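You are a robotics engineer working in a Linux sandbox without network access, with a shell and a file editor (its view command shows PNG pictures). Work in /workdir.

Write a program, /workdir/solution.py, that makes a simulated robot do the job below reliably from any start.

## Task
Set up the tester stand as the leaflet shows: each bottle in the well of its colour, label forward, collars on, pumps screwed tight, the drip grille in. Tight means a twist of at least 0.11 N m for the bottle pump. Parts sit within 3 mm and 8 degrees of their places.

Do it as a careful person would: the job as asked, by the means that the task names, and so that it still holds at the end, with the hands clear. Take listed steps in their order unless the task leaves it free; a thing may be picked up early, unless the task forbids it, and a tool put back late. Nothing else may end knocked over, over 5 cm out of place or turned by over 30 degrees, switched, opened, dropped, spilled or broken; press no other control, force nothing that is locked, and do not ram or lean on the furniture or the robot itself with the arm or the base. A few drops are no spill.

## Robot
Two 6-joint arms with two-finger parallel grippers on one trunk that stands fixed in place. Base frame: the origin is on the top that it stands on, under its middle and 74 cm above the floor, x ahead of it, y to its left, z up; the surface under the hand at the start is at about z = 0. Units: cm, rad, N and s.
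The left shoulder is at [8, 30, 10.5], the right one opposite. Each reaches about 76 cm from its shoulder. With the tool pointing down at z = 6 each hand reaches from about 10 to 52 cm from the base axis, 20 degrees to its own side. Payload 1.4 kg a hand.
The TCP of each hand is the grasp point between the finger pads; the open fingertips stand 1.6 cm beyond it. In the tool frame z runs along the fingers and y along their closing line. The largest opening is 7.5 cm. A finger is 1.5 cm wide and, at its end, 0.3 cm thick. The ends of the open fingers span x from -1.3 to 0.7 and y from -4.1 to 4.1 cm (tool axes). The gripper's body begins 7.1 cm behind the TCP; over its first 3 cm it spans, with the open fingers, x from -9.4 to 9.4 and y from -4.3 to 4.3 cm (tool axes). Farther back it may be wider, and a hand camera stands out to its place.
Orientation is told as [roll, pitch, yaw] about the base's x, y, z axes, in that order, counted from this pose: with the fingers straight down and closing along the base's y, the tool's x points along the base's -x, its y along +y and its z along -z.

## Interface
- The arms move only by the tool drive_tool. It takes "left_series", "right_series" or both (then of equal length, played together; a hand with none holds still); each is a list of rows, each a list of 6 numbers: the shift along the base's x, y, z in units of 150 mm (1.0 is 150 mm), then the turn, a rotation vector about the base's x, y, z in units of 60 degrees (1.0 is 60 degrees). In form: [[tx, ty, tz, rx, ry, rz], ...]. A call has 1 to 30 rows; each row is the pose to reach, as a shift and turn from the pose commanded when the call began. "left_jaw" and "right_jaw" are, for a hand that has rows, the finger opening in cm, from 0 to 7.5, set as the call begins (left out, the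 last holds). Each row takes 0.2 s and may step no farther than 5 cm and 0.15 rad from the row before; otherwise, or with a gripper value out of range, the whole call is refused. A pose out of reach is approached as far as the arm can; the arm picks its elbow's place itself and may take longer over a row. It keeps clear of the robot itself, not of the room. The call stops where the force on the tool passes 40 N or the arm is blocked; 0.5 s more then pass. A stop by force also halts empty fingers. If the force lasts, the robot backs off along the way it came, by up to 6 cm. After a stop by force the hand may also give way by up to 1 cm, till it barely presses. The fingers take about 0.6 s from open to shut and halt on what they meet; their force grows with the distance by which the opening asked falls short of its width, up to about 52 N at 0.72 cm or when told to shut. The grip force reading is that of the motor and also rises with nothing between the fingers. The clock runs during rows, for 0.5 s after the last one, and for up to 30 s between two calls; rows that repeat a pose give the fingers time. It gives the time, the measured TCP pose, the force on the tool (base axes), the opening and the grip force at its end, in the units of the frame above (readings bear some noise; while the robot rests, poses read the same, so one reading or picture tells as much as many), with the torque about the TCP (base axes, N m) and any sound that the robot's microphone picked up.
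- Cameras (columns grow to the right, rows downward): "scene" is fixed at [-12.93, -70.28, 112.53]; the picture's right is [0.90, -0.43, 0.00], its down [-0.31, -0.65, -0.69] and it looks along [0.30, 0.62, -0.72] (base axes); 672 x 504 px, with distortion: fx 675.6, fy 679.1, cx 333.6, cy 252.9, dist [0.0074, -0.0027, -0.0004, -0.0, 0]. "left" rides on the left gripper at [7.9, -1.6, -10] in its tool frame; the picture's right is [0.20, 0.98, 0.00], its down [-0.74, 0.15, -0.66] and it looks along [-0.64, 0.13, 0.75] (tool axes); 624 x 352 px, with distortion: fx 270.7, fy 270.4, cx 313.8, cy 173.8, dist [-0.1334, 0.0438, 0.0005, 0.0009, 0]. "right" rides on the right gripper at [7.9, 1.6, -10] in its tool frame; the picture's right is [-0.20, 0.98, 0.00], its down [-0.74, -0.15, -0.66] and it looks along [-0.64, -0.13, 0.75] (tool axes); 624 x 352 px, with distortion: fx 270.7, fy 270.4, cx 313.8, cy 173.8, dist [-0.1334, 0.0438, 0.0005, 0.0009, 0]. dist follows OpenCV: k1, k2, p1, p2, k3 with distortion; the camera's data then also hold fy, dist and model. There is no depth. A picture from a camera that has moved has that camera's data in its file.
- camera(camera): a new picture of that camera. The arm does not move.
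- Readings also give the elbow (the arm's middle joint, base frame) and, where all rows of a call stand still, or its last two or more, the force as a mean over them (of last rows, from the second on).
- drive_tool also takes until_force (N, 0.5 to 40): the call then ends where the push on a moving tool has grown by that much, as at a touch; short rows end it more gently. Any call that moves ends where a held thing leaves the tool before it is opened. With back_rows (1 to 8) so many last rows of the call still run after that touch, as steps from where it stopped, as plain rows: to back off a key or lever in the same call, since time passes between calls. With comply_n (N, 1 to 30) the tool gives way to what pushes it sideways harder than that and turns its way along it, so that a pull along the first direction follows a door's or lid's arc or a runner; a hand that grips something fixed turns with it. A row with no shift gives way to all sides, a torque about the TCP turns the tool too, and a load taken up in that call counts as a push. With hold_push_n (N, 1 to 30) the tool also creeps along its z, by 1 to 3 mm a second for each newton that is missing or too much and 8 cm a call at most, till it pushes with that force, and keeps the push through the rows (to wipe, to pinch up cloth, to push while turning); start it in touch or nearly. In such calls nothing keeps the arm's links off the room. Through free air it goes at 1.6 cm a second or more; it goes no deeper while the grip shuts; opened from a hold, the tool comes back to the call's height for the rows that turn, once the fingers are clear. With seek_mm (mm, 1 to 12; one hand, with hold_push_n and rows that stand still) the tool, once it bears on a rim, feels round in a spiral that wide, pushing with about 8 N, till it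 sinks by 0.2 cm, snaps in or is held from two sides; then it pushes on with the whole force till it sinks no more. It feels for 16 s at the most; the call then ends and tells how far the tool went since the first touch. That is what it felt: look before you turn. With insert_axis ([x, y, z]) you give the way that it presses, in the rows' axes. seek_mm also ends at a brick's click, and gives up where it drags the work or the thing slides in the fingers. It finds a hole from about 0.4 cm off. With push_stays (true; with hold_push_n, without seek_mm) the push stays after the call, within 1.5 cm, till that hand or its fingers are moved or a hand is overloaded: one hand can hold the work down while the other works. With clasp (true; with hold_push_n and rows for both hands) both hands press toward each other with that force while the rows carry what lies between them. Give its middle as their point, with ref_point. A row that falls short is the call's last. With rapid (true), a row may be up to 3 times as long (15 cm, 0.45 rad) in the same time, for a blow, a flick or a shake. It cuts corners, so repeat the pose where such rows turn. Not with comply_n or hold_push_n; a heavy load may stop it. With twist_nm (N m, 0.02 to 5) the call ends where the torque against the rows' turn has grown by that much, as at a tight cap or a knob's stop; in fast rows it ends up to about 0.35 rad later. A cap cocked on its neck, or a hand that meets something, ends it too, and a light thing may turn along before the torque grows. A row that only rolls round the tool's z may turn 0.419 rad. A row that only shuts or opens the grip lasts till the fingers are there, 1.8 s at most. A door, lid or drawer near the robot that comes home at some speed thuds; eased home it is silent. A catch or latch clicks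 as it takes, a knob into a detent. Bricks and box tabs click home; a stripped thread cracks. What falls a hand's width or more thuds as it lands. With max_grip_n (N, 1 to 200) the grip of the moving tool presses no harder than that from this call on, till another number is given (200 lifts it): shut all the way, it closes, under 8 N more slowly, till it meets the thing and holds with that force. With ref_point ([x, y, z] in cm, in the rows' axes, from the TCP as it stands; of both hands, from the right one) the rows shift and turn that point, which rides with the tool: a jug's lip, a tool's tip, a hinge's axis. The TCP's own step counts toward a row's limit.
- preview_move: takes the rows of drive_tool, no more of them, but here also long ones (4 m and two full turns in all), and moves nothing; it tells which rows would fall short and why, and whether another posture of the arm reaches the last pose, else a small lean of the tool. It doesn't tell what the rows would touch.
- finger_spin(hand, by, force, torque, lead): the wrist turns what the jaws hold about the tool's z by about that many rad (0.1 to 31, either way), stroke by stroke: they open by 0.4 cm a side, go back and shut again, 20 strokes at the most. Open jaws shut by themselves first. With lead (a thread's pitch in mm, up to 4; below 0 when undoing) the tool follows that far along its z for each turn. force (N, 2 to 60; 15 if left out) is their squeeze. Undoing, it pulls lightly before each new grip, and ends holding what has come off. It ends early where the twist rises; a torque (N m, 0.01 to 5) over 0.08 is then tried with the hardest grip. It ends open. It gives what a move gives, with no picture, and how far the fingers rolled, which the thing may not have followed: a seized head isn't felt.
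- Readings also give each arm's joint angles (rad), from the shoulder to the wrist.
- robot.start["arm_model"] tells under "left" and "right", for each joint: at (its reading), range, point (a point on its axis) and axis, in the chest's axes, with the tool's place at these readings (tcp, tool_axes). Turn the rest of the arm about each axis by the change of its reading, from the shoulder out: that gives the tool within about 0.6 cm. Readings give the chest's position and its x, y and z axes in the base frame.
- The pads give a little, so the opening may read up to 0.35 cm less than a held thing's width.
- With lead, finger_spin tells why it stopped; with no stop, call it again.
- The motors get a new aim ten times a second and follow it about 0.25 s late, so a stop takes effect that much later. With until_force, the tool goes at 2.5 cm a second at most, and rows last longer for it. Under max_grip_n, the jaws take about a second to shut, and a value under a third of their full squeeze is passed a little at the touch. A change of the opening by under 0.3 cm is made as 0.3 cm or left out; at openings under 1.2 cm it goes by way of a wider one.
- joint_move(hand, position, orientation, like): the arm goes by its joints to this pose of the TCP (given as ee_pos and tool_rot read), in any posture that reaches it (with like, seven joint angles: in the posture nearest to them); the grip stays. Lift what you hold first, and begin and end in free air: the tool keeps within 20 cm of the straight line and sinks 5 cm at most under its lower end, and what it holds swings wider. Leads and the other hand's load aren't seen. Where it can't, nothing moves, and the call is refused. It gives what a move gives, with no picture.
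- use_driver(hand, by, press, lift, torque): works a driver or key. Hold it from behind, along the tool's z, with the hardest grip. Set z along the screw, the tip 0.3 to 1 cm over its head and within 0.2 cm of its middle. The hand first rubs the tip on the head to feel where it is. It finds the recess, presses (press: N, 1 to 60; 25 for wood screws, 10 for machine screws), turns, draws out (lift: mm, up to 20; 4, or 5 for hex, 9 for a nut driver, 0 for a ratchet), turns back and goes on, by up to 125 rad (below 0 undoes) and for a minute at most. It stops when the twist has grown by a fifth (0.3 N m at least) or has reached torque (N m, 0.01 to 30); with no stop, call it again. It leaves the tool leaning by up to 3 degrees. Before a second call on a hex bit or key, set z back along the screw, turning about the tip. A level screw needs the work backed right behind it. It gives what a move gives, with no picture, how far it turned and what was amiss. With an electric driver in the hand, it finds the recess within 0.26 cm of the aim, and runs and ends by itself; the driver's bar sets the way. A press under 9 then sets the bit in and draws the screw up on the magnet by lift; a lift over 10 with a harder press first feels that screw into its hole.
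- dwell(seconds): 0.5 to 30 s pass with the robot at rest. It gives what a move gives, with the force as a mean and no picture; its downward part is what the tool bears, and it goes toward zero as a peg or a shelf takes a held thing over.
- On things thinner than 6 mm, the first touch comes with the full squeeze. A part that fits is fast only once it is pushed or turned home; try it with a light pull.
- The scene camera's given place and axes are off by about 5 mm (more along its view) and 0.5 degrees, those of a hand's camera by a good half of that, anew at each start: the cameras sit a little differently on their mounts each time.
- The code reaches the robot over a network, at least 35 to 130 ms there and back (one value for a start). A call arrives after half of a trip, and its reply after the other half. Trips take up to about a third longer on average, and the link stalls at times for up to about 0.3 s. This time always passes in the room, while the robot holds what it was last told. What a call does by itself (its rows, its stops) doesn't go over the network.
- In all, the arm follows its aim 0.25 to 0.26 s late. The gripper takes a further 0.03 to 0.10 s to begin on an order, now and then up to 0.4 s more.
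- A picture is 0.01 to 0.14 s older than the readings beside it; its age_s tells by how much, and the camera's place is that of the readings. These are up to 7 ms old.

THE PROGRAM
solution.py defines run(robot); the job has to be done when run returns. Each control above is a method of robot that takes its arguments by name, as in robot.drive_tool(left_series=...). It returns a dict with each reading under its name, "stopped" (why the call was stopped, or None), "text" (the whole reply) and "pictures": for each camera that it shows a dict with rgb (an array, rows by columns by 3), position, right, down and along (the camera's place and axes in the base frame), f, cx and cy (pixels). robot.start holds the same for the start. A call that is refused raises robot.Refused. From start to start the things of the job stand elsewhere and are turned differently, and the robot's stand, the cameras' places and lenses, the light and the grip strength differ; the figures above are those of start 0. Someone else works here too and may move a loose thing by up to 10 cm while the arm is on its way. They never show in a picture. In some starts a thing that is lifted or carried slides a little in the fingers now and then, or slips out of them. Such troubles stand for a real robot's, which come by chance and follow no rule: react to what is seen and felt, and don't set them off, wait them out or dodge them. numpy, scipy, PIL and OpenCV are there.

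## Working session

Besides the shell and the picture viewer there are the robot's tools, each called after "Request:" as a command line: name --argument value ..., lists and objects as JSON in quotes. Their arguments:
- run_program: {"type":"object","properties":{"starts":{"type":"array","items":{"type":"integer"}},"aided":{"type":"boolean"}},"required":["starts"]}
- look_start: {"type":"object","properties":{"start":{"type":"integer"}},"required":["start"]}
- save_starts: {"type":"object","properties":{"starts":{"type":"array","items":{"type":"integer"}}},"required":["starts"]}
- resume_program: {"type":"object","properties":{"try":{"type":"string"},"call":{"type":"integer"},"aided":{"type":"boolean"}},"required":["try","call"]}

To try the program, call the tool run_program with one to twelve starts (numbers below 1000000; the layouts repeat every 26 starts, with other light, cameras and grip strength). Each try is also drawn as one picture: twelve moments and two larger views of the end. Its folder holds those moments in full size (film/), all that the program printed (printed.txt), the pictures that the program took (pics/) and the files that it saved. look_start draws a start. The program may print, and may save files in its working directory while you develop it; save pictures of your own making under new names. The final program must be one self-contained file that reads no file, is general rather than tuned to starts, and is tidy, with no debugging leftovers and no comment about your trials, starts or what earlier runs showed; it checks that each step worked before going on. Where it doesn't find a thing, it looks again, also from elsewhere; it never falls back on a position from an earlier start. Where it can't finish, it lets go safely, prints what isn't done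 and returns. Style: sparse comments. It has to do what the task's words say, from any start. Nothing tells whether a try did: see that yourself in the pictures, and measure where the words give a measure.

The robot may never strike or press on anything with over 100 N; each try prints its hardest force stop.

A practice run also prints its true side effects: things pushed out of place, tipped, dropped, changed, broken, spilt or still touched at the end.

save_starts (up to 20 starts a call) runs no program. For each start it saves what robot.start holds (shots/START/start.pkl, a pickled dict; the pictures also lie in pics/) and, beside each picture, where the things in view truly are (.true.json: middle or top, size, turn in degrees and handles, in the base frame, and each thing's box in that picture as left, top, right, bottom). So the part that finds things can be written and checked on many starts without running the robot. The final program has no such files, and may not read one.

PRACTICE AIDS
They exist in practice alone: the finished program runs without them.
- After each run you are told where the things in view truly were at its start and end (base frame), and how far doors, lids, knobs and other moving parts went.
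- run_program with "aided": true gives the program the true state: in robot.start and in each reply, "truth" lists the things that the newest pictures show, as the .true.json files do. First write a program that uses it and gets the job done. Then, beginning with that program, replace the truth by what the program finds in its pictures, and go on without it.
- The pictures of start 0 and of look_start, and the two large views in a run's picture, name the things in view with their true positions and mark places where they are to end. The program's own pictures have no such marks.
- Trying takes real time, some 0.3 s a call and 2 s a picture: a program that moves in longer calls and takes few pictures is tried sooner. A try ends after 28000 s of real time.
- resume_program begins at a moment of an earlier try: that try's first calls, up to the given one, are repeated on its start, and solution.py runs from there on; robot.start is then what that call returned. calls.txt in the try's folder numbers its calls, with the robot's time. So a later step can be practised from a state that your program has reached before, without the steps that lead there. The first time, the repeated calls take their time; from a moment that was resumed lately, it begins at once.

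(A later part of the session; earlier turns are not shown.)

```bash
cd /workdir/dev; cat p7.py p8.py
```

```text
# ---------------------------------------------------------------- keeping track of the things

JITTER = np.diag(np.square([0.25, 0.25, 0.18, 0.012, 0.012, 0.02]))
LEGIBLE = 0.35


class Lookout(Rig):
    """Finds the things, and finds them again when they have moved. A thing is sure once it was seen well from near."""

    def __init__(self, robot):
        super().__init__(robot)
        self.random, self.blanks = np.random.default_rng(0), {}
        self.tags = np.zeros((4, 4))
        self.cells, self.scanned, self.bare = np.zeros((0, 3)), np.zeros(0), 0.0

    def of_kind(self, kind, colour=None):
        return [thing for thing in self.things if isinstance(thing, kind) and colour in (None, thing.colour)]

    def missing(self):
        wanted = [(Bottle, colour, 1) for colour in COLOURS] + [(Collar, None, 4), (Pump, None, 4), (Grille, None, 1)]
        return [(kind, colour) for kind, colour, count in wanted if sum(t.sure for t in self.of_kind(kind, colour)) < count]

    def on_table(self, points):
        """Whether points lie on the table round the stand, where an arm can get at them."""
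        x, y, _ = carry(inv(self.stand.pose), points).T
        out = np.min([norm(points[:, :2] - base[:2]) for base in BASES.values()], 0)
        return (np.abs(x + 4) < 60) & (np.abs(y + 4) < 34) & (out > 7) & (out < 80) & (norm(points[:, :2]) > 6)

    def is_bare(self, points):
        """Whether the table itself has been seen all round under points."""
        bare = cv2.erode(cv2.morphologyEx(self.bare, cv2.MORPH_CLOSE, np.ones((5, 5))), np.ones((7, 7)))
        return sample(bare, (points[..., :2] - AREA[0])[..., ::-1]) > 0.7

    def floors(self, picture, uv, z):
        """The points seen at a pixel that are z above the table or above the stand's top."""
        spots = [picture.on_level(uv, z + level)[0] for level in (0, Stand.TOP)]
        low, high = [(np.abs(point(inv(self.stand.pose), p)[:2]) < (Stand.LENGTH, Stand.DEPTH)).all() for p in spots]
        return spots[1:] if low else spots if high else spots[:1]

    def in_view(self, picture, thing):
        marks = carry(thing.pose, thing.skin)
        return np.mean(picture.shows(picture.project(marks)) & ~self.covers(thing).block(picture.pose[:3, 3], marks))

    def unexplained(self, picture, kind):
        mask = picture.hidden.copy()
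        clouds = [corners(s) for t in self.standing() if t.sure and isinstance(t, (kind, Leaflet)) for s in t.solids()]
        clouds += [corners(s) for arm in self.arms.values() if arm.load for s in arm.load.solids(arm.tool @ arm.grip)]
        if kind in (Bottle, Collar):
            clouds.append(carry(self.stand.pose, grid([-15, 15], [-0.9, 0.2], [Stand.TOP])))
            if point(inv(self.stand.pose), picture.pose[:3, 3])[1] < -Stand.DEPTH:
                clouds.append(carry(self.stand.pose, grid([-16, 16], [-Stand.DEPTH], [0, Stand.TOP])))
        for cloud in clouds:
            picture.hide(cloud, 2, mask)
        return mask < 0.5

    def candidates(self, picture, kind, colour):
        """Things of one kind, fitted to what is still unexplained in the picture."""
        covers = self.covers()
        for starts, spread in GUESSES[kind](picture, self.unexplained(picture, kind), colour, self.floors):
            thing = kind(starts[0], colour)
            if self.on_table(thing.centre[None])[0] and self.in_view(picture, thing) > 0.15:
                fit = fit_thing(thing, picture, starts, spread, 1.8 if kind is Bottle else 0.9, covers)
                thing.pose, thing.spread = fit.pose, fit.covariance
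                thing.merit = fit.quality ** 2 * fit.share * thing.odds(fit.pose) * min(picture.scale(thing.centre), 14)
                if fit.quality > (0.2 if kind is Grille else 0.38) and fit.support > 6:
                    yield thing, fit

    def judge(self, thing, fit, picture):
        """Reads a bottle's label, and tells whether the picture leaves no doubt about the thing."""
        scale = picture.scale(thing.centre)
        if isinstance(thing, Bottle) and scale > 6.5 and fit.quality > 0.5:
            thing.label += label_evidence(picture, thing, self.covers(thing))
            if thing.label < 0:
                thing.pose, thing.label = thing.pose @ flat(0, 0, PI), -thing.label
        if isinstance(thing, Grille):
            return fit.quality > 0.55 and fit.share > 0.4 and scale > 7 and count_slots(picture, thing.pose, self.covers(thing)) == 0
        eased = 0.04 * min(len(thing.views), 3)
        return (fit.quality > 0.58 - eased and fit.share > 0.6 - 1.5 * eased and scale > 9 - 12 * eased
                and (thing.label > LEGIBLE or len(thing.views) > 2 or not isinstance(thing, Bottle)))

    def discover(self, picture, kind, colour):
        found = sorted(self.candidates(picture, kind, colour), key=lambda item: -item[0].merit)
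        stale = [old for old in self.of_kind(kind, colour) if not old.sure]
        apart = {Grille: 15.0, Bottle: 5.0}.get(kind, 2.8)
        for thing, fit in found:
            rivals = [old for old in self.of_kind(kind, colour) if norm(old.centre - thing.centre) < apart]
            if any(old not in stale for old in rivals):
                continue
            stale = [old for old in stale if old not in rivals]
            for old in rivals:
                if isinstance(thing, Bottle) and old.pose[:3, 0] @ thing.pose[:3, 0] < 0:
                    thing.pose = thing.pose @ flat(0, 0, PI)
                thing.views, thing.failures = old.views, old.failures
                thing.label = old.label * (abs(old.pose[:3, 0] @ thing.pose[:3, 0]) > 0.85)
            thing.sure = self.judge(thing, fit, picture) and (kind, colour) in self.missing()
            if thing.sure or all(thing.merit > 0.8 * old.merit for old in rivals):
                self.things = [old for old in self.things if old not in rivals] + [thing]
        for old in stale:
            if picture.camera != "scene" and picture.scale(old.centre) > 6 and self.in_view(picture, old) > 0.7:
                old.merit *= 0.3
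        keep = (kind, colour) in self.missing()
        self.things = [t for t in self.things if t.sure or t not in self.of_kind(kind, colour) or (keep and t.merit > 0.15)]

    def refit(self, thing, picture, slack=1.0):
        """Fits a known thing anew; None where the picture shows too little of it."""
        if self.in_view(picture, thing) < 0.2:
            return None
        starts = [thing.pose] + ([align_grille(picture, thing.pose, 0.6)] if isinstance(thing, Grille) else [])
        fit = fit_thing(thing, picture, starts, thing.spread + slack ** 2 * JITTER, 0.5 + 0.3 * slack, self.covers(thing), thing.pose)
        return fit if fit.share > 0.2 and fit.expected > 10 else None

    def check(self, thing, picture):
        """Follows a sure thing in a new picture; tells whether it was seen where it should be."""
        scale = picture.scale(thing.centre)
        if picture.camera == "scene":
            fit = self.refit(thing, picture, 2.0)
        else:
            fit = self.refit(thing, picture) if scale > 7 else None
        if fit is None:
            return False
        if fit.quality > 0.42 and fit.strain < 5:
            if scale > 8 and picture.camera != "scene" and fit.share > 0.3:
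                thing.pose, thing.spread = fit.pose, fit.covariance
                self.judge(thing, fit, picture)
            return True
        if fit.share > 0.5 and (scale > 9 or fit.quality < (0.03 if isinstance(thing, Grille) else 0.2)):
            self.doubt(thing)
        return False

    def doubt(self, thing):
        """The thing may have moved: it is looked for anew, beginning round its last place."""
        thing.sure, thing.seated, thing.merit, thing.label, thing.views = False, False, 1.5, 0.0, []
        self.scanned *= np.where(norm(self.cells - thing.centre) < 16, 0.0, 0.8)

    def notice(self, picture):
        """Brings all that is known up to date with a picture; gives the things that it confirms."""
        confirmed = [t for t in self.standing(self.stand, *self.fixtures) if t.sure and not t.seated and self.check(t, picture)]
        for kind, colour in self.missing():
            self.discover(picture, kind, colour)
        eye = picture.pose[:3, 3]
        seen = picture.shows(picture.project(self.cells)) & ~self.covers().block(eye, self.cells)
        sharpness = np.minimum(picture.scale(self.cells) * np.sqrt(np.abs(unit(eye - self.cells)[:, 2])) / 7, 1)
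        self.scanned = np.maximum(self.scanned, seen * sharpness * (0.6 if picture.camera == "scene" else 1))
        xs, ys, uv = from_above(picture, 1.0, 0.0)
        hidden = self.covers().block(eye, grid(xs, ys, [0])).reshape(uv.shape[:2]) | ~picture.shows(uv)
        self.bare = np.maximum(self.bare, sample(picture.mask("table"), uv) * ~hidden, dtype=np.float32)
        for fixture in self.fixtures:
            if isinstance(fixture, (Rack, Leaflet)) and picture.camera != "scene" and picture.scale(fixture.centre) > 5:
                fit = fit_thing(fixture, picture, [fixture.pose], fixture.spread + JITTER * 0.2, 2.0, self.covers(fixture))
                if fit.quality > 0.45 and fit.support > 15:
                    fixture.pose, fixture.spread = flat(*fit.pose[:2, 3], yaw_of(fit.pose)), fit.covariance + JITTER * 0.5
        return confirmed

    def best_view(self, arms, points, gain, avoid=()):
        """The arm and posture whose picture gains most; gain(scales, directions) rates each point from each posture."""
        options = []
        for arm in arms:
            pool, blank = self.pools[arm.hand], self.blanks[arm.hand]
            pool = pool[self.random.random(len(pool)) < min(1.0, 150 / len(points) + 0.2)]
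            cameras = forward(arm.hand, pool) @ self.calibration.mount(arm.hand)
            local = carry(inv(cameras), points)
            scales = blank.focal[0] / norm(local) * blank.shows(blank.lens(local))
            directions = unit(cameras[:, None, :3, 3] - points)
            effort = 1 + travel(arm.q, pool) / 45 + 0.25 * (not self.other(arm).parked)
            for q in avoid:
                effort *= 1 + 3 * np.exp(-0.5 * (norm(pool - q) / 0.7) ** 2)
            gains = gain(scales, directions) / effort[:, None]
            best = np.argsort(-gains.sum(1))[:90]
            best = best[self.room(arm).clearance(pool[best], arm.balls(7.5)) > 2.3][:25]
            options += [(gains[k], cameras[k, :3, 3], arm, pool[k]) for k in best]
        covers = Covers([s for t in self.standing() if t.sure and not isinstance(t, Collar) for s in t.solids()])
        worth = [gains[~covers.block(eye, points)].sum() for gains, eye, _, _ in options]
        if not options or max(worth) <= 0:
            raise Trouble("no free place to look from")
        return options[int(np.argmax(worth))][2:]

    def look_from(self, arm, q):
        self.go(arm, q, 7.5)
        picture = self.look(arm.hand)
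        return picture, self.notice(picture)

    def look_for(self, kinds):
        """One more picture, from where it helps most with unsure things of these kinds and with unseen table."""
        lacking = [(kind, colour) for kind, colour in self.missing() if kind in kinds]
        unsure = [t for t in self.things if not t.sure and (type(t), t.colour) in lacking]
        unsure = sorted(unsure, key=lambda t: -t.merit * 0.6 ** len(t.views))[:14]
        marks = [carry(t.pose, t.skin[np.linspace(0, len(t.skin) - 1, 6).astype(int)] * 1.15) + 0.4 * EZ for t in unsure]
        if self.scanned.mean() > 0.85:
            self.scanned *= 0.4

        def gain(scales, directions):
            gains = np.zeros(scales.shape)
            for k, thing in enumerate(unsure):
                own = slice(6 * k, 6 * k + 6)
                way = directions[:, own].mean(1)
                appeal = min(thing.merit, 2.0) * 0.6 ** len(thing.views) * (0.3 + (scales[:, own] > 0).mean(1) ** 3)
                for earlier in thing.views:
                    appeal = appeal * np.minimum(0.15 + angle_between(way, earlier), 1)
                if isinstance(thing, Bottle):
                    appeal = appeal * (0.3 + np.minimum(1.4 * np.abs(way @ thing.pose[:3, 1]), 0.7))
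                gains[:, own] = appeal[:, None] * np.clip((scales[:, own] - 5) / 6, 0, 1) ** 2
            rest = slice(6 * len(unsure), None)
            sharpness = np.minimum(scales[:, rest] * np.sqrt(np.abs(directions[:, rest, 2])) / 7, 1)
            gains[:, rest] = 0.06 * np.maximum(sharpness - self.scanned, 0) * (1.2 - self.scanned)
            return gains

        arm, q = self.best_view(self.arms.values(), np.concatenate(marks + [self.cells]), gain)
        self.go(arm, q, 7.5)
        picture = self.look(arm.hand)
        for thing in unsure:
            if picture.scale(thing.centre) > 6 and picture.shows(picture.project(thing.centre)):
                thing.views.append(unit(picture.pose[:3, 3] - thing.centre))
        self.notice(picture)

    def search(self, *kinds, pictures=30):
        """Looks round until all things of these kinds are sure."""
        for _ in range(pictures):
            if not any(kind in kinds for kind, _ in self.missing()):
                return True
            self.look_for(kinds)
        return False

    def find_stand(self):
        fits = []
        for swings in ((0.8, 0.8), (1.6, 1.6), (0.0, 0.0), (1.6, 0.0), (0.0, 1.6)):
            for arm, swing in zip(self.arms.values(), swings):
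                arm.glide([self.resting(arm, 0.0), self.resting(arm, swing)], jaw=7.5)
                arm.parked = swing == 0.8
            picture = self.look("scene")
            guesses = guess_stands(picture)
            fits.append(fit_thing(Stand(guesses[0]), picture, guesses, (2, 2, 0.8, 0.009, 0.009, 0.06), 1.5))
            if fits[-1].quality > 0.42 and fits[-1].share > 0.8:
                break
        fit = max(fits, key=lambda fit: fit.quality * fit.share)
        if fit.quality * fit.share < 0.2:
            raise Trouble("the stand is not in sight")
        self.stand = Stand(flat(*fit.pose[:2, 3], yaw_of(fit.pose)))
        self.stand.sure, self.calibration.origin = True, self.stand.pose

    def read_tags(self, picture):
        """Notes the colours of the tags in front of the wells; the wells get theirs once three are plain."""
        uv = picture.project(carry(self.stand.pose, Stand.TAGS[:, None] + grid([-1.5, -0.5, 0.5, 1.5], [0], [0])))
        self.tags += [(sample(picture.mask(colour), uv) * picture.shows(uv)).mean(1) for colour in COLOURS]
        order = max(itertools.permutations(range(4)), key=lambda order: self.tags[order, range(4)].sum())
        if (self.tags[order, range(4)] > 0.6 * self.tags.sum(0) + 0.2).sum() >= 3:
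            self.stand.colours = [COLOURS[k] for k in order]

    def get_bearings(self):
        """Finds the stand and what is round it, and learns where the cameras and hands truly are."""
        fingers = {hand: [self.develop(hand, self.robot.start["pictures"][hand])] for hand in HANDS}
        self.find_stand()
        for hand in HANDS:
            fingers[hand].append(self.develop(hand, self.robot.camera(camera=hand)["pictures"][hand]))
            self.calibration.see_fingers(hand, fingers[hand])
            blank = self.blanks[hand] = fingers[hand][1]
            blank.hidden, blank.pose = np.zeros_like(blank.hidden), self.calibration.mount(hand)
            blank.hidden[:8], blank.hidden[290:], blank.hidden[:, :10], blank.hidden[:, -10:] = 1, 1, 1, 1
            for cloud in finger_clouds(7.5):
                blank.hide(cloud, 8)
        cells = grid(*(np.arange(*ends, 3.5) for ends in AREA.T), [1.2])
        scene, at = self.look("scene"), self.stand.pose
        leaflet, rack = Leaflet(at), Rack(at @ Rack.BESIDE_STAND)
        starts = [at @ flat(x, y, 0.03) for x in np.arange(-14, 23, 4) for y in (27, 30, 33)]
        fit = fit_thing(leaflet, scene, starts, (3, 2, 0.1, 0.003, 0.003, 0.08), 3)
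        leaflet.pose, leaflet.spread = fit.pose, np.diag(np.square((1.5, 1.5, 0.1, 0.003, 0.003, 0.03)))
        rack.spread = np.diag(np.square((0.4, 0.4, 0.1, 0.003, 0.003, 0.01)))
        self.fixtures = [leaflet, rack, Wall(at @ flat(0, max((inv(at) @ fit.pose)[1, 3], 30) + 11))]
        for fixture in self.fixtures:
            fixture.sure = True
        inside = np.min([distance_to(s, cells) for t in self.fixtures for s in t.solids()], 0) < 0.5
        cells[distance_to(self.stand.solids()[0], cells) < 0, 2] += Stand.TOP
        self.cells = cells[self.on_table(cells) & ~inside]
        self.scanned = np.zeros(len(self.cells))
        self.notice(scene)
        for arm in sorted(self.arms.values(), key=lambda arm: norm(BASES[arm.hand] - at[:3, 3])):
            self.calibrate(arm)
        if "tag" in self.stand.colours:
            raise Trouble("the colours of the wells can't be read")

    def calibrate(self, arm):
        marks = np.r_[Stand.TAGS, Stand.TAGS, grid([-16, 16], [-6, 6], [Stand.TOP])] + 0.3 * EZ
        visited = []
        while len(visited) < 8 and (sum(s[0] == arm.hand for s in self.calibration.sightings) < 4 or "tag" in self.stand.colours):
            _, q = self.best_view([arm], carry(self.stand.pose, marks), lambda scales, directions: np.minimum(scales, 11)
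                                  * np.minimum(directions[..., 2], 0.7), visited)
            visited.append(q)
            self.read_tags(self.look_from(arm, q)[0])
            if len(visited) == 2:
                self.notice(self.look("scene"))


# ---------------------------------------------------------------- planning moves

# grip is the tool's pose in the thing's frame, target the thing's pose in the stand's frame
Move = namedtuple("Move", "cost thing arm grip opening width target final")
LIFT, HOP = 3.5, 3.0


def stations(thing, tools, rise):
    """The tool at the thing, backed off it, and lifting it."""
    return np.array([tools, tools @ pose((0, 0, -thing.BACK)), shifted(tools, np.asarray(rise)[..., None] * EZ)])


def reach(arm, thing, tools, rise):
    """The postures at the stations, and what it costs to be so near the joints' ends."""
    q, margin = arm.solve(stations(thing, tools, rise))
    margin = np.where(np.abs(q - q[0]).max((0, -1)) < 1.0, margin.min(0), -1)
    return q, np.where(margin > 0.05, 0.12 / np.maximum(margin, 0.01) + 0.3 * np.maximum(np.abs(q[0, ..., 4]) - 0.9, 0), np.inf)


def tightness(room, q, opening, leeway):
    """What it costs to have so little room at the stations, and something between the camera and the fingers."""
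    balls, gap = gripper_balls(room.hand, opening), np.full(q.shape[1], FAR)
    for postures in (q[0], q[1], (q[0] + q[1]) / 2, q[2], (q[0] + q[2]) / 2):
        free = gap > 0.1
        gap[free] = np.minimum(gap[free], room.clearance(postures[free], balls, 0.75) + leeway[free])
    sight = np.linspace(balls[-1] * (1, 1, 1, 0.5), (0, 0, 4.5, 0), 8)[1:-2]
    blind = room.gaps(moved_balls(forward(room.hand, q[1]), sight)) < 0
    return np.where(gap > 0.1, 0.8 / np.clip(gap, 0.1, 1.5) - 0.53 + 3 * blind, np.inf)


def chain_costs(costs, stops, taking, lying, holding):
    """The least costs, from given ones on, of having a thing lie at each place and of having it in each hold."""
    for _ in range(3):
        holding = np.minimum(holding, (lying[:, None] + costs).min(0) + taking)
        lying = np.minimum(lying, (holding + costs).min(1) + stops)
    return lying, holding


class Planner(Lookout):
    """Chooses arms and grips, and spots on the table where a thing is put down to be taken anew."""

    def holder(self, thing):
        return next((arm for arm in self.arms.values() if arm.load is thing), None)

    def loose(self, *without):
        return [thing for thing in self.standing(self.stand, *self.fixtures, *without) if not thing.seated]

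    def gaps(self, thing, places, others):
        """How far the thing would be from the others at each place."""
        points = carry(places, thing.skin)
        return Room(None, others, []).gaps(np.concatenate([points, 0 * points[..., :1]], -1))

    def spots(self, thing, count):
        """Free places on the bare table, and what each costs for being near other things."""
        cells = self.cells[self.random.integers(len(self.cells), size=6 * count)]
        cells = cells + self.random.uniform(-1.7, 1.7, cells.shape)
        places = hinge(2, self.random.uniform(-PI, PI, len(cells)), cells * (1, 1, 0)) @ thing.resting()
        points = carry(places, thing.skin[::1 + len(thing.skin) // 16])
        out = np.array([norm(points[..., :2] - base[:2]) for base in (*BASES.values(), MAST[0])])
        places = places[self.is_bare(points).all(1) & (out.min((0, 2)) > 10) & (out[:2].mean(2).min(0) < 56)][:3 * count]
        gaps = self.gaps(thing, places, self.standing(thing))
        keep = np.flatnonzero(gaps > 1.2)[:count]
        return places[keep], 0.8 * (FAR - gaps[keep])

    def first_move(self, thing, seats, spots, spot_costs, aside):
        """The first move of the cheapest chain to a seat; room for the hand is checked only where a good chain needs it."""
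        holder, arms, grips = self.holder(thing), list(self.arms.values()), thing.grips()
        if holder:
            grips = Grips(*map(np.concatenate, zip(with_openings(inv(holder.grip)[None], holder.width, np.zeros(1)), grips)))
        places, count = np.r_[[thing.pose], seats, spots], len(grips.cost)
        sizes = 1, len(seats), len(spots)
        rises = np.repeat([self.way_out(thing), thing.hover, LIFT], sizes)[:, None]
        tools = shifted(places, np.outer(np.repeat([0, 0.3, 0], sizes), EZ))[:, None] @ grips.tool
        q, costs = zip(*(reach(arm, thing, tools, rises) for arm in arms))
        q, costs = np.concatenate(q, 2), np.concatenate(costs, 1)
        rooms = [self.room(arm, thing, alone=True) for arm in arms]
        taking = np.tile(HOP + grips.cost + self.random.uniform(0, min(thing.failures, 3), count), 2)
        stops = np.r_[np.inf, np.full(len(seats), np.inf), spot_costs]
        start, held = np.repeat([np.inf if holder else 0, np.inf, np.inf], sizes), np.full(2 * count, np.inf)
        if holder:
            held[arms.index(holder) * count + np.arange(2)] = grips.cost[:2]
        ends = np.repeat([np.inf, 0, 20 if aside else np.inf], sizes)
        known = np.isinf(costs)
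        for _ in range(60):
            before, into = chain_costs(costs, stops, taking, start, held)
            after, onward = chain_costs(costs, stops, taking, ends, np.full(2 * count, np.inf))
            after[1:1 + len(seats)] = np.inf if aside else 0
            first = held if holder else costs[0] + taking
            totals = first + costs + after[:, None]
            i, j = np.unravel_index(totals.argmin(), totals.shape)
            if np.isinf(totals[i, j]):
                return None
            through = costs + np.minimum(before[:, None] + onward, into + after[:, None])
            through[0, j] = through[i, j] = 0
            through[known] = np.inf
            if through.min() > totals[i, j] + 1e-6 or (known[[0, i], j].all() and i <= len(seats)):
                break
            rows, holds = np.unravel_index(np.argsort(through, axis=None)[:min(150, np.isfinite(through).sum())], costs.shape)
            known[rows, holds] = True
            for side, opening in set(zip(holds // count, grips.opening[holds % count])):
                own = (holds // count == side) & (grips.opening[holds % count] == opening)
                for level, part in ((self.level(thing), own & (rows == 0)), (0.0, own & (rows > 0))):
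                    rooms[side].ground = level
                    costs[rows[part], holds[part]] += tightness(rooms[side], q[:, rows[part], holds[part]], opening,
                                                                0.35 * np.isfinite(held[holds[part]]))
        else:
            return None
        return Move(totals[i, j], thing, arms[j // count], *(column[j % count] for column in (grips.tool, grips.opening, grips.width)),
                    inv(self.stand.pose) @ places[i], i <= len(seats))

    def level(self, thing):
        """The table's height as the pictures of a thing on it give it."""
        return min(carry(thing.pose, thing.skin)[:, 2].min(), 0.0)

    def way_out(self, thing):
        """How far the thing has to be lifted to come free."""
        return thing.hover if isinstance(thing, Pump) and thing.tilt < 0.5 and thing.pose[2, 3] > 6 else LIFT

    def plan(self, thing, seats, aside=False):
        """A move that brings the thing to one of the seats or nearer to it; aside, only to a spot where it can wait."""
        others = self.loose(thing)
        if not aside:
            seats = seats[self.gaps(thing, seats, others) > 0.25]
        if not len(seats):
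            return None
        move = None if aside else self.first_move(thing, seats, seats[:0], [], aside)
        for _ in range(2):
            if move is None or (move.final and move.cost > 2 * HOP + 3):
                move = self.first_move(thing, seats, *self.spots(thing, 110000 // len(thing.grips().cost)), aside) or move
        if move and not self.holder(thing):
            covered = self.gaps(thing, shifted(thing.pose, np.outer([1.0, 2.0, 3.0], EZ)), others).min() < -0.1
            move = move._replace(cost=move.cost + 6 * covered + 2 * thing.failures)
        return move
```

```bash
cd /workdir/dev; cat p9.py pa.py pb.py; cat st.py
```

```text
# ---------------------------------------------------------------- taking things and putting them in place

# where an opening is tried for, in units of its play: along the camera's view, and across it
BESIDE = ((0, 0), (0, 0), (1, 0), (-1, 0), (0, 1), (0, -1), (2, 0), (-2, 0))


def levelled(place, axes):
    """The place, turned about the vertical so that it matches those axes best."""
    match = axes[:2, :2] @ place[:2, :2].T
    return turned(place, math.atan2(match[1, 0] - match[0, 1], np.trace(match)) * EZ, place[:3, 3])


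class Hands(Planner):
    def back_off(self, arm, distance):
        """Draws the hand back along its fingers, or as nearly so as the arm can."""
        inward = unit((BASES[arm.hand] - arm.tool[:3, 3]) * (1, 1, 0))
        ways = unit(-arm.tool[:3, 2] + np.array([0 * EZ, 0.5 * EZ, 0.4 * inward, -0.4 * inward, 2 * EZ]))
        tools = shifted(arm.tool, distance * np.r_[ways, 0.6 * ways])
        margins = arm.solve(inv(arm.error) @ tools)[1]
        arm.line(tools[np.minimum(margins, 0.01).argmax()])

    def pick(self, move):
        arm, thing = move.arm, move.thing
        self.go(arm, arm.solve(stations(thing, thing.pose @ move.grip, 0)[1])[0], move.opening)
        for back in (1.8, 0):
            planned = thing.pose
            if thing not in self.notice(self.look(arm.hand)):
                raise Trouble(f"the {thing} is not seen where it was")
            room = self.room(arm, thing)
            room.ground = self.level(thing) - 0.2
            q, cost = reach(arm, thing, inv(arm.error) @ thing.pose[None] @ move.grip, LIFT)
            if thing.pose[:3, 0] @ planned[:3, 0] < 0.9 and not isinstance(thing, Collar):
                raise Trouble(f"the {thing} lies otherwise than it seemed")
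            if arm.solve(thing.pose @ move.grip)[1] < 0.01 or room.clearance(q[0], gripper_balls(arm.hand, move.opening), 1)[0] < -0.05:
                raise Trouble(f"the {thing} can't be taken as planned")
            arm.line(thing.pose @ move.grip @ pose((0, 0, -back)), 6)
        arm.settle(thing.pose @ move.grip, 0.25, weights=(1, 1, 1.5))
        grip = inv(arm.tool) @ thing.pose
        arm.jaws(0, thing.SQUEEZE)
        if abs(arm.width - move.width) > 0.45:
            width = arm.width
            arm.let_go(move.opening)
            self.back_off(arm, thing.BACK)
            self.doubt(thing)
            raise Trouble(f"the fingers closed to {width:.1f} cm on the {thing}")
        arm.load, arm.grip, arm.sharp, arm.setbacks = thing, squeezed(thing, grip), 0.8, 0
        arm.seized = arm.grip
        arm.line(shifted(arm.tool, self.way_out(thing) * EZ))
        self.see_load(arm, self.look(arm.hand))

    def height(self, arm, seat):
        return (arm.tool @ arm.grip - seat)[2, 3]

    def hover(self, arm, target, bottle, height, within):
        """Holds the load that high over its target, as the hand's camera sees both; gives the target in the base frame."""
        thing = arm.load
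        lowest = thing.skin[thing.skin[:, 2] < thing.skin[:, 2].min() + 0.01] if height > 4 or not bottle else circle(1.2, 0, 4)
        for k in range(4):
            self.see_load(arm, self.look(arm.hand, bottle))
            seat = levelled(self.stand.pose @ target, thing.pose) if bottle else self.stand.pose @ target
            tool, marks = shifted(seat, height * EZ) @ inv(arm.grip), carry(arm.grip, np.r_[lowest, [4 * EZ]])
            if arm.miss(tool, marks) < within * (1 + 0.25 * k):
                break
            arm.settle(tool, 0.7 * within, marks)
        return seat

    def sink(self, arm, seat, height):
        """Lowers the load step by step; tells whether it got there without being held up."""
        start = self.height(arm, seat)
        for level in np.linspace(start, height, 2 + int((start - height) / 1.5))[1:]:
            arm.line(shifted(seat, level * EZ) @ inv(arm.grip), 3, free=False)
            if self.height(arm, seat) > max(level, -0.05) + 0.42:
                return False
        return True

    def insert(self, arm, target, bottle):
        """Takes the load through each opening on the way to its seat; where it is held up, lifts it and tries beside."""
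        thing, seat = arm.load, self.stand.pose @ target
        for gate in thing.GATES:
            along = unit(-arm.tool[:3, 0] * (1, 1, 0) + arm.tool[:3, 2] * (1, 1, 0)) @ self.stand.pose[:3, :3]
            for ahead, across in BESIDE:
                arm.line(shifted(seat, (gate.entry + 0.5) * EZ) @ inv(arm.grip), 4)
                offset = gate.play * (ahead * along + across * np.cross(EZ, along))
                seat = self.hover(arm, shifted(target, offset), bottle, gate.entry + 0.4, 0.5 * gate.play)
                if self.sink(arm, seat, gate.inside):
                    break
            else:
                arm.line(shifted(seat, thing.hover * EZ) @ inv(arm.grip), 4)
                arm.setbacks += 2
                raise Trouble(f"the {thing} doesn't go in")
        if gate.inside > thing.RELEASE + 0.2:
            self.sink(arm, seat, thing.RELEASE)
        return seat

    def put(self, move, bottle):
        """Brings the load to the move's target, a seat or a spot on the table, and lets it go there."""
        arm, thing, grip = move.arm, move.thing, move.arm.grip
        above = shifted(self.stand.pose @ move.target, (thing.hover if move.final else LIFT) * EZ)
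        upright = (grip[:3, 2], max(thing.tilt, 0.2) + 0.3) if isinstance(thing, Bottle) else None
        self.go(arm, arm.solve(above @ inv(grip))[0], upright=upright)
        picture = self.look(arm.hand, bottle)
        self.see_load(arm, picture)
        slid = step_between(grip, arm.grip)
        if norm(slid[:3]) > 0.8 or norm(slid[3:]) > 0.15:
            raise Trouble(f"the {thing} has slid in the fingers")
        if move.final:
            place = self.insert(arm, move.target, bottle)
        else:
            self.notice(picture)
            place = self.stand.pose @ move.target
            if self.gaps(thing, place[None], self.standing())[0] < 0.5:
                raise Trouble(f"the spot for the {thing} is taken")
            self.sink(arm, place, -0.8)
        thing.pose, thing.spread = place, np.diag(np.square(thing.SPREAD)) / 8
        arm.let_go(move.opening)
        self.back_off(arm, thing.BACK)
        return self.look(arm.hand, bottle)


# ---------------------------------------------------------------- screwing the pumps down

YAW_STEP, LEANS, WIDE = 5 * DEG, np.arange(0, 46, 5) * DEG, 7.3
# the grip in N, the rad a row, and the twist in N m that ends the stroke
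Stroke = namedtuple("Stroke", "squeeze pace twist")
RUNNING, TIGHTENING, UNDOING = Stroke(25, 0.11, 0.15), Stroke(45, 0.035, 0.25), Stroke(45, 0.07, 0.3)


def over_head(pump, yaws, leans, lift=0.0):
    """Tool poses that have the pump's head between the pads, from above."""
    yaws, leans = np.broadcast_arrays(np.atleast_1d(yaws), leans)
    return shifted(pinching(leaning(yaws, leans), 0 * yaws, 2.35 + lift), point(pump.pose, 3 * EZ) - 3 * EZ)


def outward(arm, thing):
    return math.atan2(*(thing.centre - BASES[arm.hand])[1::-1])


def heading(arm, thing):
    """The tool's yaw, counted on from the way that the arm points."""
    return outward(arm, thing) + wrap(math.atan2(-arm.tool[0, 1], arm.tool[1, 1]) - outward(arm, thing))


def spout_turn(picture, place, pumps, pump):
    """By how much the spout points otherwise than thought, going by where it stands out black from the head."""
    edges, turns = Edges(picture, inv(picture.pose) @ place), np.arange(-90, 90) * 2 * DEG
    uv = edges.pixels(carry(hinge(2, turns), grid(np.linspace(1.5, 2.8, 6), [-0.3, 0, 0.3], [3.45, 4.0]))).reshape(-1, 2)
    mask = picture.hidden.copy()
    picture.hide(carry(place, np.r_[Pump.HEAD, Pump.CAP]), 2, mask)
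    for other in pumps:
        if other is not pump:
            picture.hide(carry(other.pose, np.r_[Pump.SPOUT, Pump.HEAD, Pump.CAP]), 3, mask)
    scores = ((sample(picture.mask("black"), uv) - 0.5) * (sample(mask, uv, 1.0) < 0.01)).reshape(len(turns), -1).mean(1)
    near = np.abs(turns) < 0.35
    if scores[near].max() < -0.05 or (scores[near].max() < 0.5 * scores.max() and scores[len(turns) // 2] < -0.1):
        near = np.abs(wrap(turns - turns[scores.argmax()])) < 0.35
    weights = np.maximum(scores - 0.6 * scores[near].max(), 0) * near
    return float(np.angle(weights @ np.exp(1j * turns))) if scores[near].max() > 0.2 or not near[len(turns) // 2] else 0.0


class Fitter(Hands):
    def see_pump(self, arm, pump, bottle, rolled=0.0):
        """Looks at a pump on its bottle, after the fingers have rolled that far, and counts how far it has been wound."""
        picture, before = self.look(arm.hand, bottle), yaw_of(pump.pose)
        pump.pose = levelled(bottle.pose @ pose((Pump.REST - 0.3) * EZ), pump.pose @ flat(0, 0, rolled))

        def fit():
            return Fit(pump.draw, pump.pose, [picture], (0.3, 0.3, 0.4, 0.02, 0.02, 0.02), (10, 6, 3, 2), covers=self.covers(pump))

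        rough = fit()
        if rough.quality > 0.3:
            pump.pose = rough.pose @ flat(0, 0, spout_turn(picture, rough.pose, self.of_kind(Pump), pump))
        pump.wound -= 0.6 * rolled + wrap(yaw_of(pump.pose) - before - 0.6 * rolled)
        if rough.quality <= 0.3:
            raise Trouble("the pump is not seen on its bottle")
        pump.pose = levelled(fit().pose, pump.pose)

    def room_round(self, arm, pump, bottle, q):
        return self.room(arm, pump, bottle, alone=True).clearance(q, gripper_balls(arm.hand, WIDE))

    def stroke_for(self, arm, pump, bottle, turn):
        """The most of that turn that the arm can give the pump in one go, its fingers clear of the spout: turn, first yaw, lean."""
        middle = outward(arm, pump)
        leans, yaws = grid(LEANS, middle - np.sign(turn) * np.arange(-28, 29) * YAW_STEP).T
        tools = over_head(pump, yaws, leans)
        q, margin = arm.solve(np.array([tools, shifted(tools, 0.6 * EZ)]))
        free = margin.min(0) > 0.04
        free[free] = self.room_round(arm, pump, bottle, q[0, free]) > 0.25
        free = free.reshape(len(LEANS), -1)
        runs = np.zeros(free.shape)
        for k in range(1, runs.shape[1]):
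            runs[:, k] = (runs[:, k - 1] + YAW_STEP) * free[:, k] * free[:, k - 1]
        gaps = pump.spout_gaps(inv(pump.pose) @ tools, 2.7)
        lengths = np.minimum(runs.ravel(), min(abs(turn), 3.3)) * (gaps > 0.25)
        k = np.argmax((lengths > 0) + lengths - 0.5 * leans + 0.3 * np.minimum(gaps, 0.6)
                      - 0.02 * np.abs(yaws - middle + 0.5 * np.sign(turn) * lengths))
        return np.sign(turn) * lengths[k], yaws[k], leans[k]

    def straddle(self, arm, pump, bottle, yaw, lean):
        """Brings the open fingers round the pump's head, at that yaw and lean."""
        if norm(point(arm.tool, PADS) - point(pump.pose, 3 * EZ)) < 1.5:
            now = np.array([heading(arm, pump), angle_between(arm.tool[:3, 2], -EZ)])
            shares = np.linspace(0, 1, 3 + int(norm((yaw, lean) - now) / 0.13))[1:]
            tools = over_head(pump, *(now + np.outer(shares, (yaw, lean) - now)).T, 0.3 * (shares < 1))
            path, margin = arm.solve(inv(arm.error) @ tools)
            if margin.min() > 0 and self.room_round(arm, pump, bottle, path).min() > 0:
                return arm.follow(path)
            self.back_off(arm, 3)
        q, margin = arm.solve(over_head(pump, yaw, lean + np.arange(5) * 0.12, 2.6))
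        self.go(arm, q[np.minimum(margin, self.room_round(arm, pump, bottle, q) / 4).clip(max=0.06).argmax()], WIDE)
        self.see_pump(arm, pump, bottle)
        arm.line(over_head(pump, yaw, lean)[0], 4)

    def turn_pump(self, arm, pump, bottle, turn, stroke):
        """Gives the pump one stroke of at most that turn; tells whether the twist ended it."""
        turn, yaw, lean = self.stroke_for(arm, pump, bottle, turn)
        if not turn:
            raise Trouble(f"the {arm.hand} hand can't turn the pump")
        self.straddle(arm, pump, bottle, yaw, lean)
        self.see_pump(arm, pump, bottle)
        if pump.spout_gaps(inv(pump.pose) @ over_head(pump, yaw, lean), 2.7)[0] < 0.05:
            return False
        arm.settle(over_head(pump, yaw, lean)[0], 0.2)
        arm.jaws(0, stroke.squeeze)
        axis, stopped = point(pump.pose, 3 * EZ), None
        if abs(arm.width - 2.7) < 0.3:
            tools = [shifted(turned(arm.tool, angle * EZ, axis), max(angle / (1 if turn < 0 else 20), -0.3) * EZ)
                     for angle in np.linspace(0, turn, 2 + int(abs(turn) / stroke.pace))[1:]]
            stopped = arm.send(arm.lead(arm.solve(inv(arm.error) @ np.array(tools))[0])[0], twist_nm=stroke.twist)
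        rolled, held = heading(arm, pump) - yaw, abs(arm.width - 2.7) < 0.3
        arm.let_go(WIDE)
        self.see_pump(arm, pump, bottle, rolled)
        return held and "torque" in (stopped or "")

    def screw(self, pump, bottle):
        """Runs the pump down its thread and tightens it; one that binds early is turned back, to be begun anew."""
        arm = max(self.arms.values(), key=lambda arm: np.dot(self.stroke_for(arm, pump, bottle, -PI), (-1, 0, -1))
                  - 0.4 * arm.parked + self.random.uniform(0, pump.failures))
        stops = 0
        for _ in range(24):
            left = Pump.THREAD - pump.wound
            firm = abs(left) < 0.6 or (stops > 0 and left < 0.3 * Pump.THREAD)
            turn = 0.9 if firm else left - 0.3 if left > 0 else PI
            stopped = self.turn_pump(arm, pump, bottle, -turn, TIGHTENING if firm else RUNNING)
            stops = stops + 1 if stopped else 0
            pump.tight = firm and stops > (1 if abs(Pump.THREAD - pump.wound) < 0.3 else 3)
            if pump.tight or stops > 3 or pump.wound > Pump.THREAD + 3 * PI:
                break
        for _ in range(5 if stops > 3 and not pump.tight else 0):
            if pump.wound > 0.3:
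                self.turn_pump(arm, pump, bottle, pump.wound, UNDOING)
        self.back_off(arm, 3)
        if pump.wound > Pump.THREAD + 3 * PI and not pump.tight:
            pump.seated, pump.wound = False, 0.0
        if not pump.tight:
            raise Trouble("the pump doesn't run down its thread")


# ---------------------------------------------------------------- the job

ORDER = Grille, Bottle, Collar, Pump
COUNTS = {Grille: 1, Bottle: 4, Collar: 4, Pump: 4}
PATIENCE = 24


class Job(Fitter):
    def seated(self, kind):
        return [thing for thing in self.of_kind(kind) if thing.seated]

    def bottle_under(self, place):
        return min(self.seated(Bottle), key=lambda bottle: norm((bottle.pose - place)[:2, 3]))

    def seats(self, thing):
        """The thing's places in the finished stand that are still empty."""
        if isinstance(thing, Grille):
            places = hinge(2, np.array([0, PI]), Stand.TROUGH)
        elif isinstance(thing, Bottle):
            places = pose(Stand.WELLS[[self.stand.colours.index(thing.colour)]])
        else:
            taken = [point(inv(self.stand.pose), other.centre) for other in self.seated(type(thing))]
            places = np.concatenate([hinge(2, np.arange(24) * PI / 12, well + (Pump.REST if isinstance(thing, Pump) else Bottle.SHOULDER) * EZ)
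                                     for well in Stand.WELLS if all(abs(other[0] - well[0]) > 3 for other in taken)])
        return self.stand.pose @ places

    def due(self):
        """The kind of thing that the leaflet wants next."""
        return next((kind for kind in ORDER if len(self.seated(kind)) < COUNTS[kind]), None)

    def move_for(self, thing):
        unread = isinstance(thing, Bottle) and thing.label < LEGIBLE
        return self.plan(thing, self.seats(thing), aside=unread or not isinstance(thing, self.due()))

    def choose(self):
        """The cheapest move for a thing that is due, else for a thing that is in its way."""
        things = [thing for thing in self.loose() if isinstance(thing, self.due()) and thing.sure]
        tried = list(things)
        while things:
            moves = [move for move in map(self.move_for, things) if move]
            if moves:
                return min(moves, key=lambda move: move.cost)
            needed = [(thing, np.r_[[thing.pose], self.seats(thing)[::6] if isinstance(thing, self.due()) else [thing.pose]]) for thing in things]
            for near in (0.4, 3.0):
                things = [other for other in self.loose(*tried) if other.sure
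                          and any(self.gaps(thing, places, [other]).min() < near for thing, places in needed)]
                if things:
                    break
            tried += things
        return None

    def confirm(self, thing, picture):
        """Tells whether the picture shows the thing in its seat; if not, follows it to where it is."""
        seat, thing.seated = thing.pose, True
        starts = [nudged(seat, np.r_[0, 0, z, tilt, 0]) for z, tilt in [(0, (0, 0))] + [(thing.GATES[-1].entry, tilt[:2]) for tilt in circle(0.15, 0, 4)]]
        if isinstance(thing, Grille):
            starts = [align_grille(picture, seat)]
        fits = [fit_thing(thing, picture, [start], (0.4, 0.4, 0.5, 0.1, 0.1, 0.1), 0.6, self.covers(thing), start) for start in starts]
        fit = max(fits, key=lambda fit: fit.support * (1.15 if fit is fits[0] else 1))
        off = carry(fit.pose, thing.skin[thing.skin[:, 2] >= 0]) - carry(levelled(seat, fit.pose) if isinstance(thing, (Collar, Pump)) else seat, thing.skin[thing.skin[:, 2] >= 0])
        self.last = fit, off
        if fit.quality < 0.3:
            self.doubt(thing)
        elif np.abs(off[:, 2]).max() > 0.45 or norm(off[:, :2].mean(0)) > 0.5:
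            thing.pose, thing.seated = fit.pose, False
        return thing.seated

    def deliver(self, thing):
        move = self.move_for(thing) if self.holder(thing).setbacks < 3 else None
        move = move or self.plan(thing, self.seats(thing), aside=True)
        if not move:
            raise Trouble(f"there is no place for the {thing} as it is held")
        bottle = self.bottle_under(self.stand.pose @ move.target) if move.final and isinstance(thing, (Collar, Pump)) else None
        picture = self.put(move, bottle)
        if not move.final:
            if thing not in self.notice(picture) or (isinstance(thing, Bottle) and thing.label < LEGIBLE):
                self.doubt(thing)
            return
        offset = (thing.pose - self.stand.pose @ move.target)[:3, 3]
        thing.pose = shifted(thing.pose, -offset)
        if not self.confirm(thing, picture):
            raise Trouble(f"the {thing} is not in its seat")

    def undone(self):
        """What is still to do, in words."""
        counts = [(kind.__name__.lower(), COUNTS[kind] - len(self.seated(kind))) for kind in ORDER]
        slack_pumps = sum(not pump.tight for pump in self.seated(Pump))
        return [f"{count} {name}(s) not in place" for name, count in counts if count] + [f"{slack_pumps} pump(s) not tight"] * bool(slack_pumps)

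    def step(self):
        """Puts down the thing that is held, or screws down a pump, or takes the next thing."""
        self.subject = next((arm.load for arm in self.arms.values() if arm.load), None)
        if self.subject:
            return self.deliver(self.subject)
        self.subject = next((pump for pump in self.seated(Pump) if not pump.tight), None)
        if self.subject:
            return self.screw(self.subject, self.bottle_under(self.subject.pose))
        if any(kind in (Bottle, self.due()) for kind, _ in self.missing()):
            self.park_both()
            self.notice(self.look("scene"))
            self.search(Bottle, self.due(), pictures=6)
        move = self.choose()
        if not move:
            self.look_again()
            raise Trouble(f"no {self.due().__name__.lower()} can be taken")
        self.subject = move.thing
        self.pick(move)

    def park_both(self):
        for arm in sorted(self.arms.values(), key=lambda arm: arm.parked):
            self.park(arm)

    def look_again(self):
        """Looks for what is missing; where nothing is, takes a fresh look at the things that are due."""
        if not self.missing():
            for thing in self.loose():
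                if isinstance(thing, self.due()):
                    self.doubt(thing)
        self.search(*ORDER, pictures=8)

    def recover(self, trouble):
        """Takes note of what went wrong, and of what has left the fingers."""
        if self.subject:
            self.subject.failures += 1
        for arm in self.arms.values():
            arm.setbacks += 1
            if arm.load and arm.width < 1.2:
                thing, arm.load = arm.load, None
                thing.pose = flat(*arm.tool[:2, 3]) @ thing.resting()
                self.doubt(thing)
        if isinstance(trouble, HemmedIn):
            self.back_off(trouble.arm, 2)

    def work(self):
        fewest, patience = math.inf, PATIENCE
        while self.undone() and patience:
            try:
                self.step()
            except Trouble as trouble:
                print(trouble)
                with contextlib.suppress(Trouble):
                    self.recover(trouble)
            left = 17 - sum(thing.seated for thing in self.things) - sum(pump.tight for pump in self.seated(Pump))
            fewest, patience = min(left, fewest), PATIENCE if left < fewest else patience - 1
from v import *
class Fake:
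    def __init__(s,start): s.start=pickle.load(open('/workdir/shots/%d/start.pkl'%(start%26),'rb')); s.n=0
def state(run,n):
    d,L=runlog(run); r=Job(Fake(int(run.split('start')[1]))); D=pickle.load(open(d+'/s0.pkl','rb'))
    r.calibration.__dict__.update(D['cal']); r.cells,r.scanned,r.bare=D['cells'],D['scanned'],D['bare']
    for h,b in D['blanks'].items(): r.blanks[h]=Picture.__new__(Picture); r.blanks[h].__dict__.update(b)
    l=[l for l in L['pics'] if l['n']<=n][-1]; r.calibration.x=l['x']; th=things(l); r.stand,r.fixtures,r.things=th[0],th[1:4],th[4:]; r.stand.colours=D['things'][0][1]['colours']
    for t in r.things: t.label=1; t.tight=t.seated
    c=[c for c in L['calls'] if c[0]<=n and c[1]=='drive_tool'][-1]
    for h,a in r.arms.items():
        a.read(c[3])
        if h in l['grip']: a.grip=a.seized=l['grip'][h]; a.load=min(r.things,key=lambda t:norm((t.pose-a.tool@a.grip)[:3,3]))
    return r,d,L,l
def desc(m): return m and '%s %s cost %.1f lean %.0f open %.1f %s'%(m.thing,m.arm.hand,m.cost,math.asin(np.clip(-m.grip[2,0],-1,1))/DEG,m.opening,'FINAL' if m.final else 'spot %s'%m.target[:2,3].round())
def why(r,t):
    g=t.grips(); print(t,'at',point(inv(r.stand.pose),t.centre).round(1),'axis',(inv(r.stand.pose)@t.pose)[:3,2].round(2),'spout',(inv(r.stand.pose)@t.pose)[:3,0].round(2),len(g.cost),'grips')
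    for a in r.arms.values():
        q,c=reach(a,t,t.pose@g.tool,r.way_out(t)); ok=np.flatnonzero(np.isfinite(c)); room=r.room(a,t,alone=True); room.ground=r.level(t)
        G=np.array([[room.clearance(q[s,k][None],gripper_balls(a.hand,g.opening[k]),.75)[0] for s in range(3)] for k in ok]).reshape(-1,3)
        print(' ',a.hand,len(ok),'reachable;',(G.min(1)>.1).sum() if len(ok) else 0,'free')
        for k in np.argsort(-G.min(1))[:3] if len(ok) else ():
            s=G[k].argmin(); B=arm_balls(a.hand,q[s,ok[k]],gripper_balls(a.hand,g.opening[ok[k]])); W=[(Room(a.hand,[o],[]).gaps(B[None])[0],str(o)) for o in r.standing(t)]
            print('    lean %.0f open %.1f'%(math.asin(np.clip(-g.tool[ok[k],2,0],-1,1))/DEG,g.opening[ok[k]]),G[k].round(2),[(round(x,2),o) for x,o in sorted(W)[:2]])
if __name__=='__main__':
    r,d,L,l=state(sys.argv[1],int(sys.argv[2]))
    for t in r.loose():
        if t.sure and isinstance(t,r.due()): why(r,t); t0=time.time(); print('  ->',desc(r.move_for(t)),'%.1fs'%(time.time()-t0))
```

```bash
cd /workdir/dev; python st.py 018_start9 660 2>&1 | tail -20; python st.py 018_start8 575 2>&1 | tail -20; cat v.py | head -40
```

```text
pump at [22.2  0.8  1.2] axis [-0.29  0.96 -0.03] spout [-0.93 -0.28  0.23] 146 grips
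  left 0 reachable; 0 free
  right 18 reachable; 0 free
    lean 78 open 4.1 [-0.77  0.62  0.  ] [(np.float64(-0.62), 'rack'), (np.float64(0.4), 'pink bottle')]
    lean 78 open 5.4 [-1.27  0.   -0.63] [(np.float64(-1.16), 'rack'), (np.float64(-0.08), 'pink bottle')]
    lean 89 open 4.1 [-1.49 -0.07 -0.31] [(np.float64(-1.34), 'rack'), (np.float64(1.17), 'stand')]
  -> None 1.3s
pump at [21.   0.3  1.3] axis [-0.35  0.93 -0.05] spout [-0.88 -0.35 -0.32] 144 grips
  left 0 reachable; 0 free
  right 32 reachable; 0 free
    lean 82 open 4.1 [0.01 0.55 0.22] [(np.float64(0.09), 'stand'), (np.float64(0.21), 'pink bottle')]
    lean 89 open 4.1 [-0.18  1.12  0.69] [(np.float64(0.06), 'stand'), (np.float64(0.11), 'pink bottle')]
    lean 78 open 4.1 [-0.39  1.01  0.86] [(np.float64(-0.24), 'rack'), (np.float64(0.08), 'stand')]
  -> None 1.4s
pump at [31.1  7.1  1.3] axis [-0.36 -0.93 -0.1 ] spout [ 0.68 -0.34  0.65] 148 grips
  left 0 reachable; 0 free
  right 36 reachable; 0 free
    lean -78 open 4.1 [0.1  0.85 0.1 ] [(np.float64(0.1), 'rack'), (np.float64(4.0), 'blue bottle')]
    lean -78 open 4.1 [0.09 0.59 0.12] [(np.float64(0.12), 'rack'), (np.float64(4.0), 'blue bottle')]
    lean -78 open 5.4 [-0.16  0.6  -0.16] [(np.float64(-0.14), 'rack'), (np.float64(4.0), 'blue bottle')]
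  -> None 1.2s
from lib import *
import sys
def runlog(run):
    d=glob.glob('/workdir/runs/%s'%run)[0]; L=pickle.load(open(d+'/log.pkl','rb')); cams=[c[0] for c in L['calls'] if c[1]=='camera']
    for l in L['pics']: l['k']=cams.index(l['n']); l['total']=len(cams)
    return d,L
def getpic(d,l):
    F=sorted((f for f in glob.glob(d+'/pics/*_*.png')),key=lambda f:int(f.split('/')[-1].split('_')[0])); f=F[len(F)-l['total']+l['k']:]
    p=Picture(loadpic(f[0][:-4]),l['cam']); p.pose=l['pose']; p.tool=l['tool']; p.q=l['q']; p.width=l['width']; p.hidden=np.unpackbits(l['hidden']).reshape(p.hidden.shape).astype(np.float32); return p
def things(l):
    L=[]
    for k,c,T,sure,seated,m in l['things']:
        t=globals()[k](T,c); t.sure,t.seated,t.merit=sure,seated,m; L.append(t)
    return L
def show(d,l,k=1.0):
    p=getpic(d,l); im=(255*np.clip(p.rgb*.62,0,1)**.8).astype(np.uint8); im[p.hidden>.5,2]=np.minimum(im[p.hidden>.5,2],230)+25; im=cv2.resize(im,None,fx=k,fy=k,interpolation=cv2.INTER_CUBIC)
    for t in things(l):
        if hasattr(t,'draw') and (p.project(t.centre)>-300).all():
            try: overlay(p,t.draw,t.pose,im,k,(-.5+.5/k,)*2,(255,0,0) if t.sure else (0,255,255))
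            except Exception as e: pass
    if p.camera!='scene': im=im[::-1,::-1].copy()
    cv2.putText(im,'%d %s'%(l['n'],'S' if l['stand'] else ''),(3,14),0,.5,(255,255,0)); return im
if __name__=='__main__':
    d,L=runlog(sys.argv[1]); k=float(sys.argv[2]); N=[int(x) for x in sys.argv[3:]]
    save(tile([show(d,min(L['pics'],key=lambda l:abs(l['n']-n)),k) for n in N],max(1,int(2.6/k))))
```

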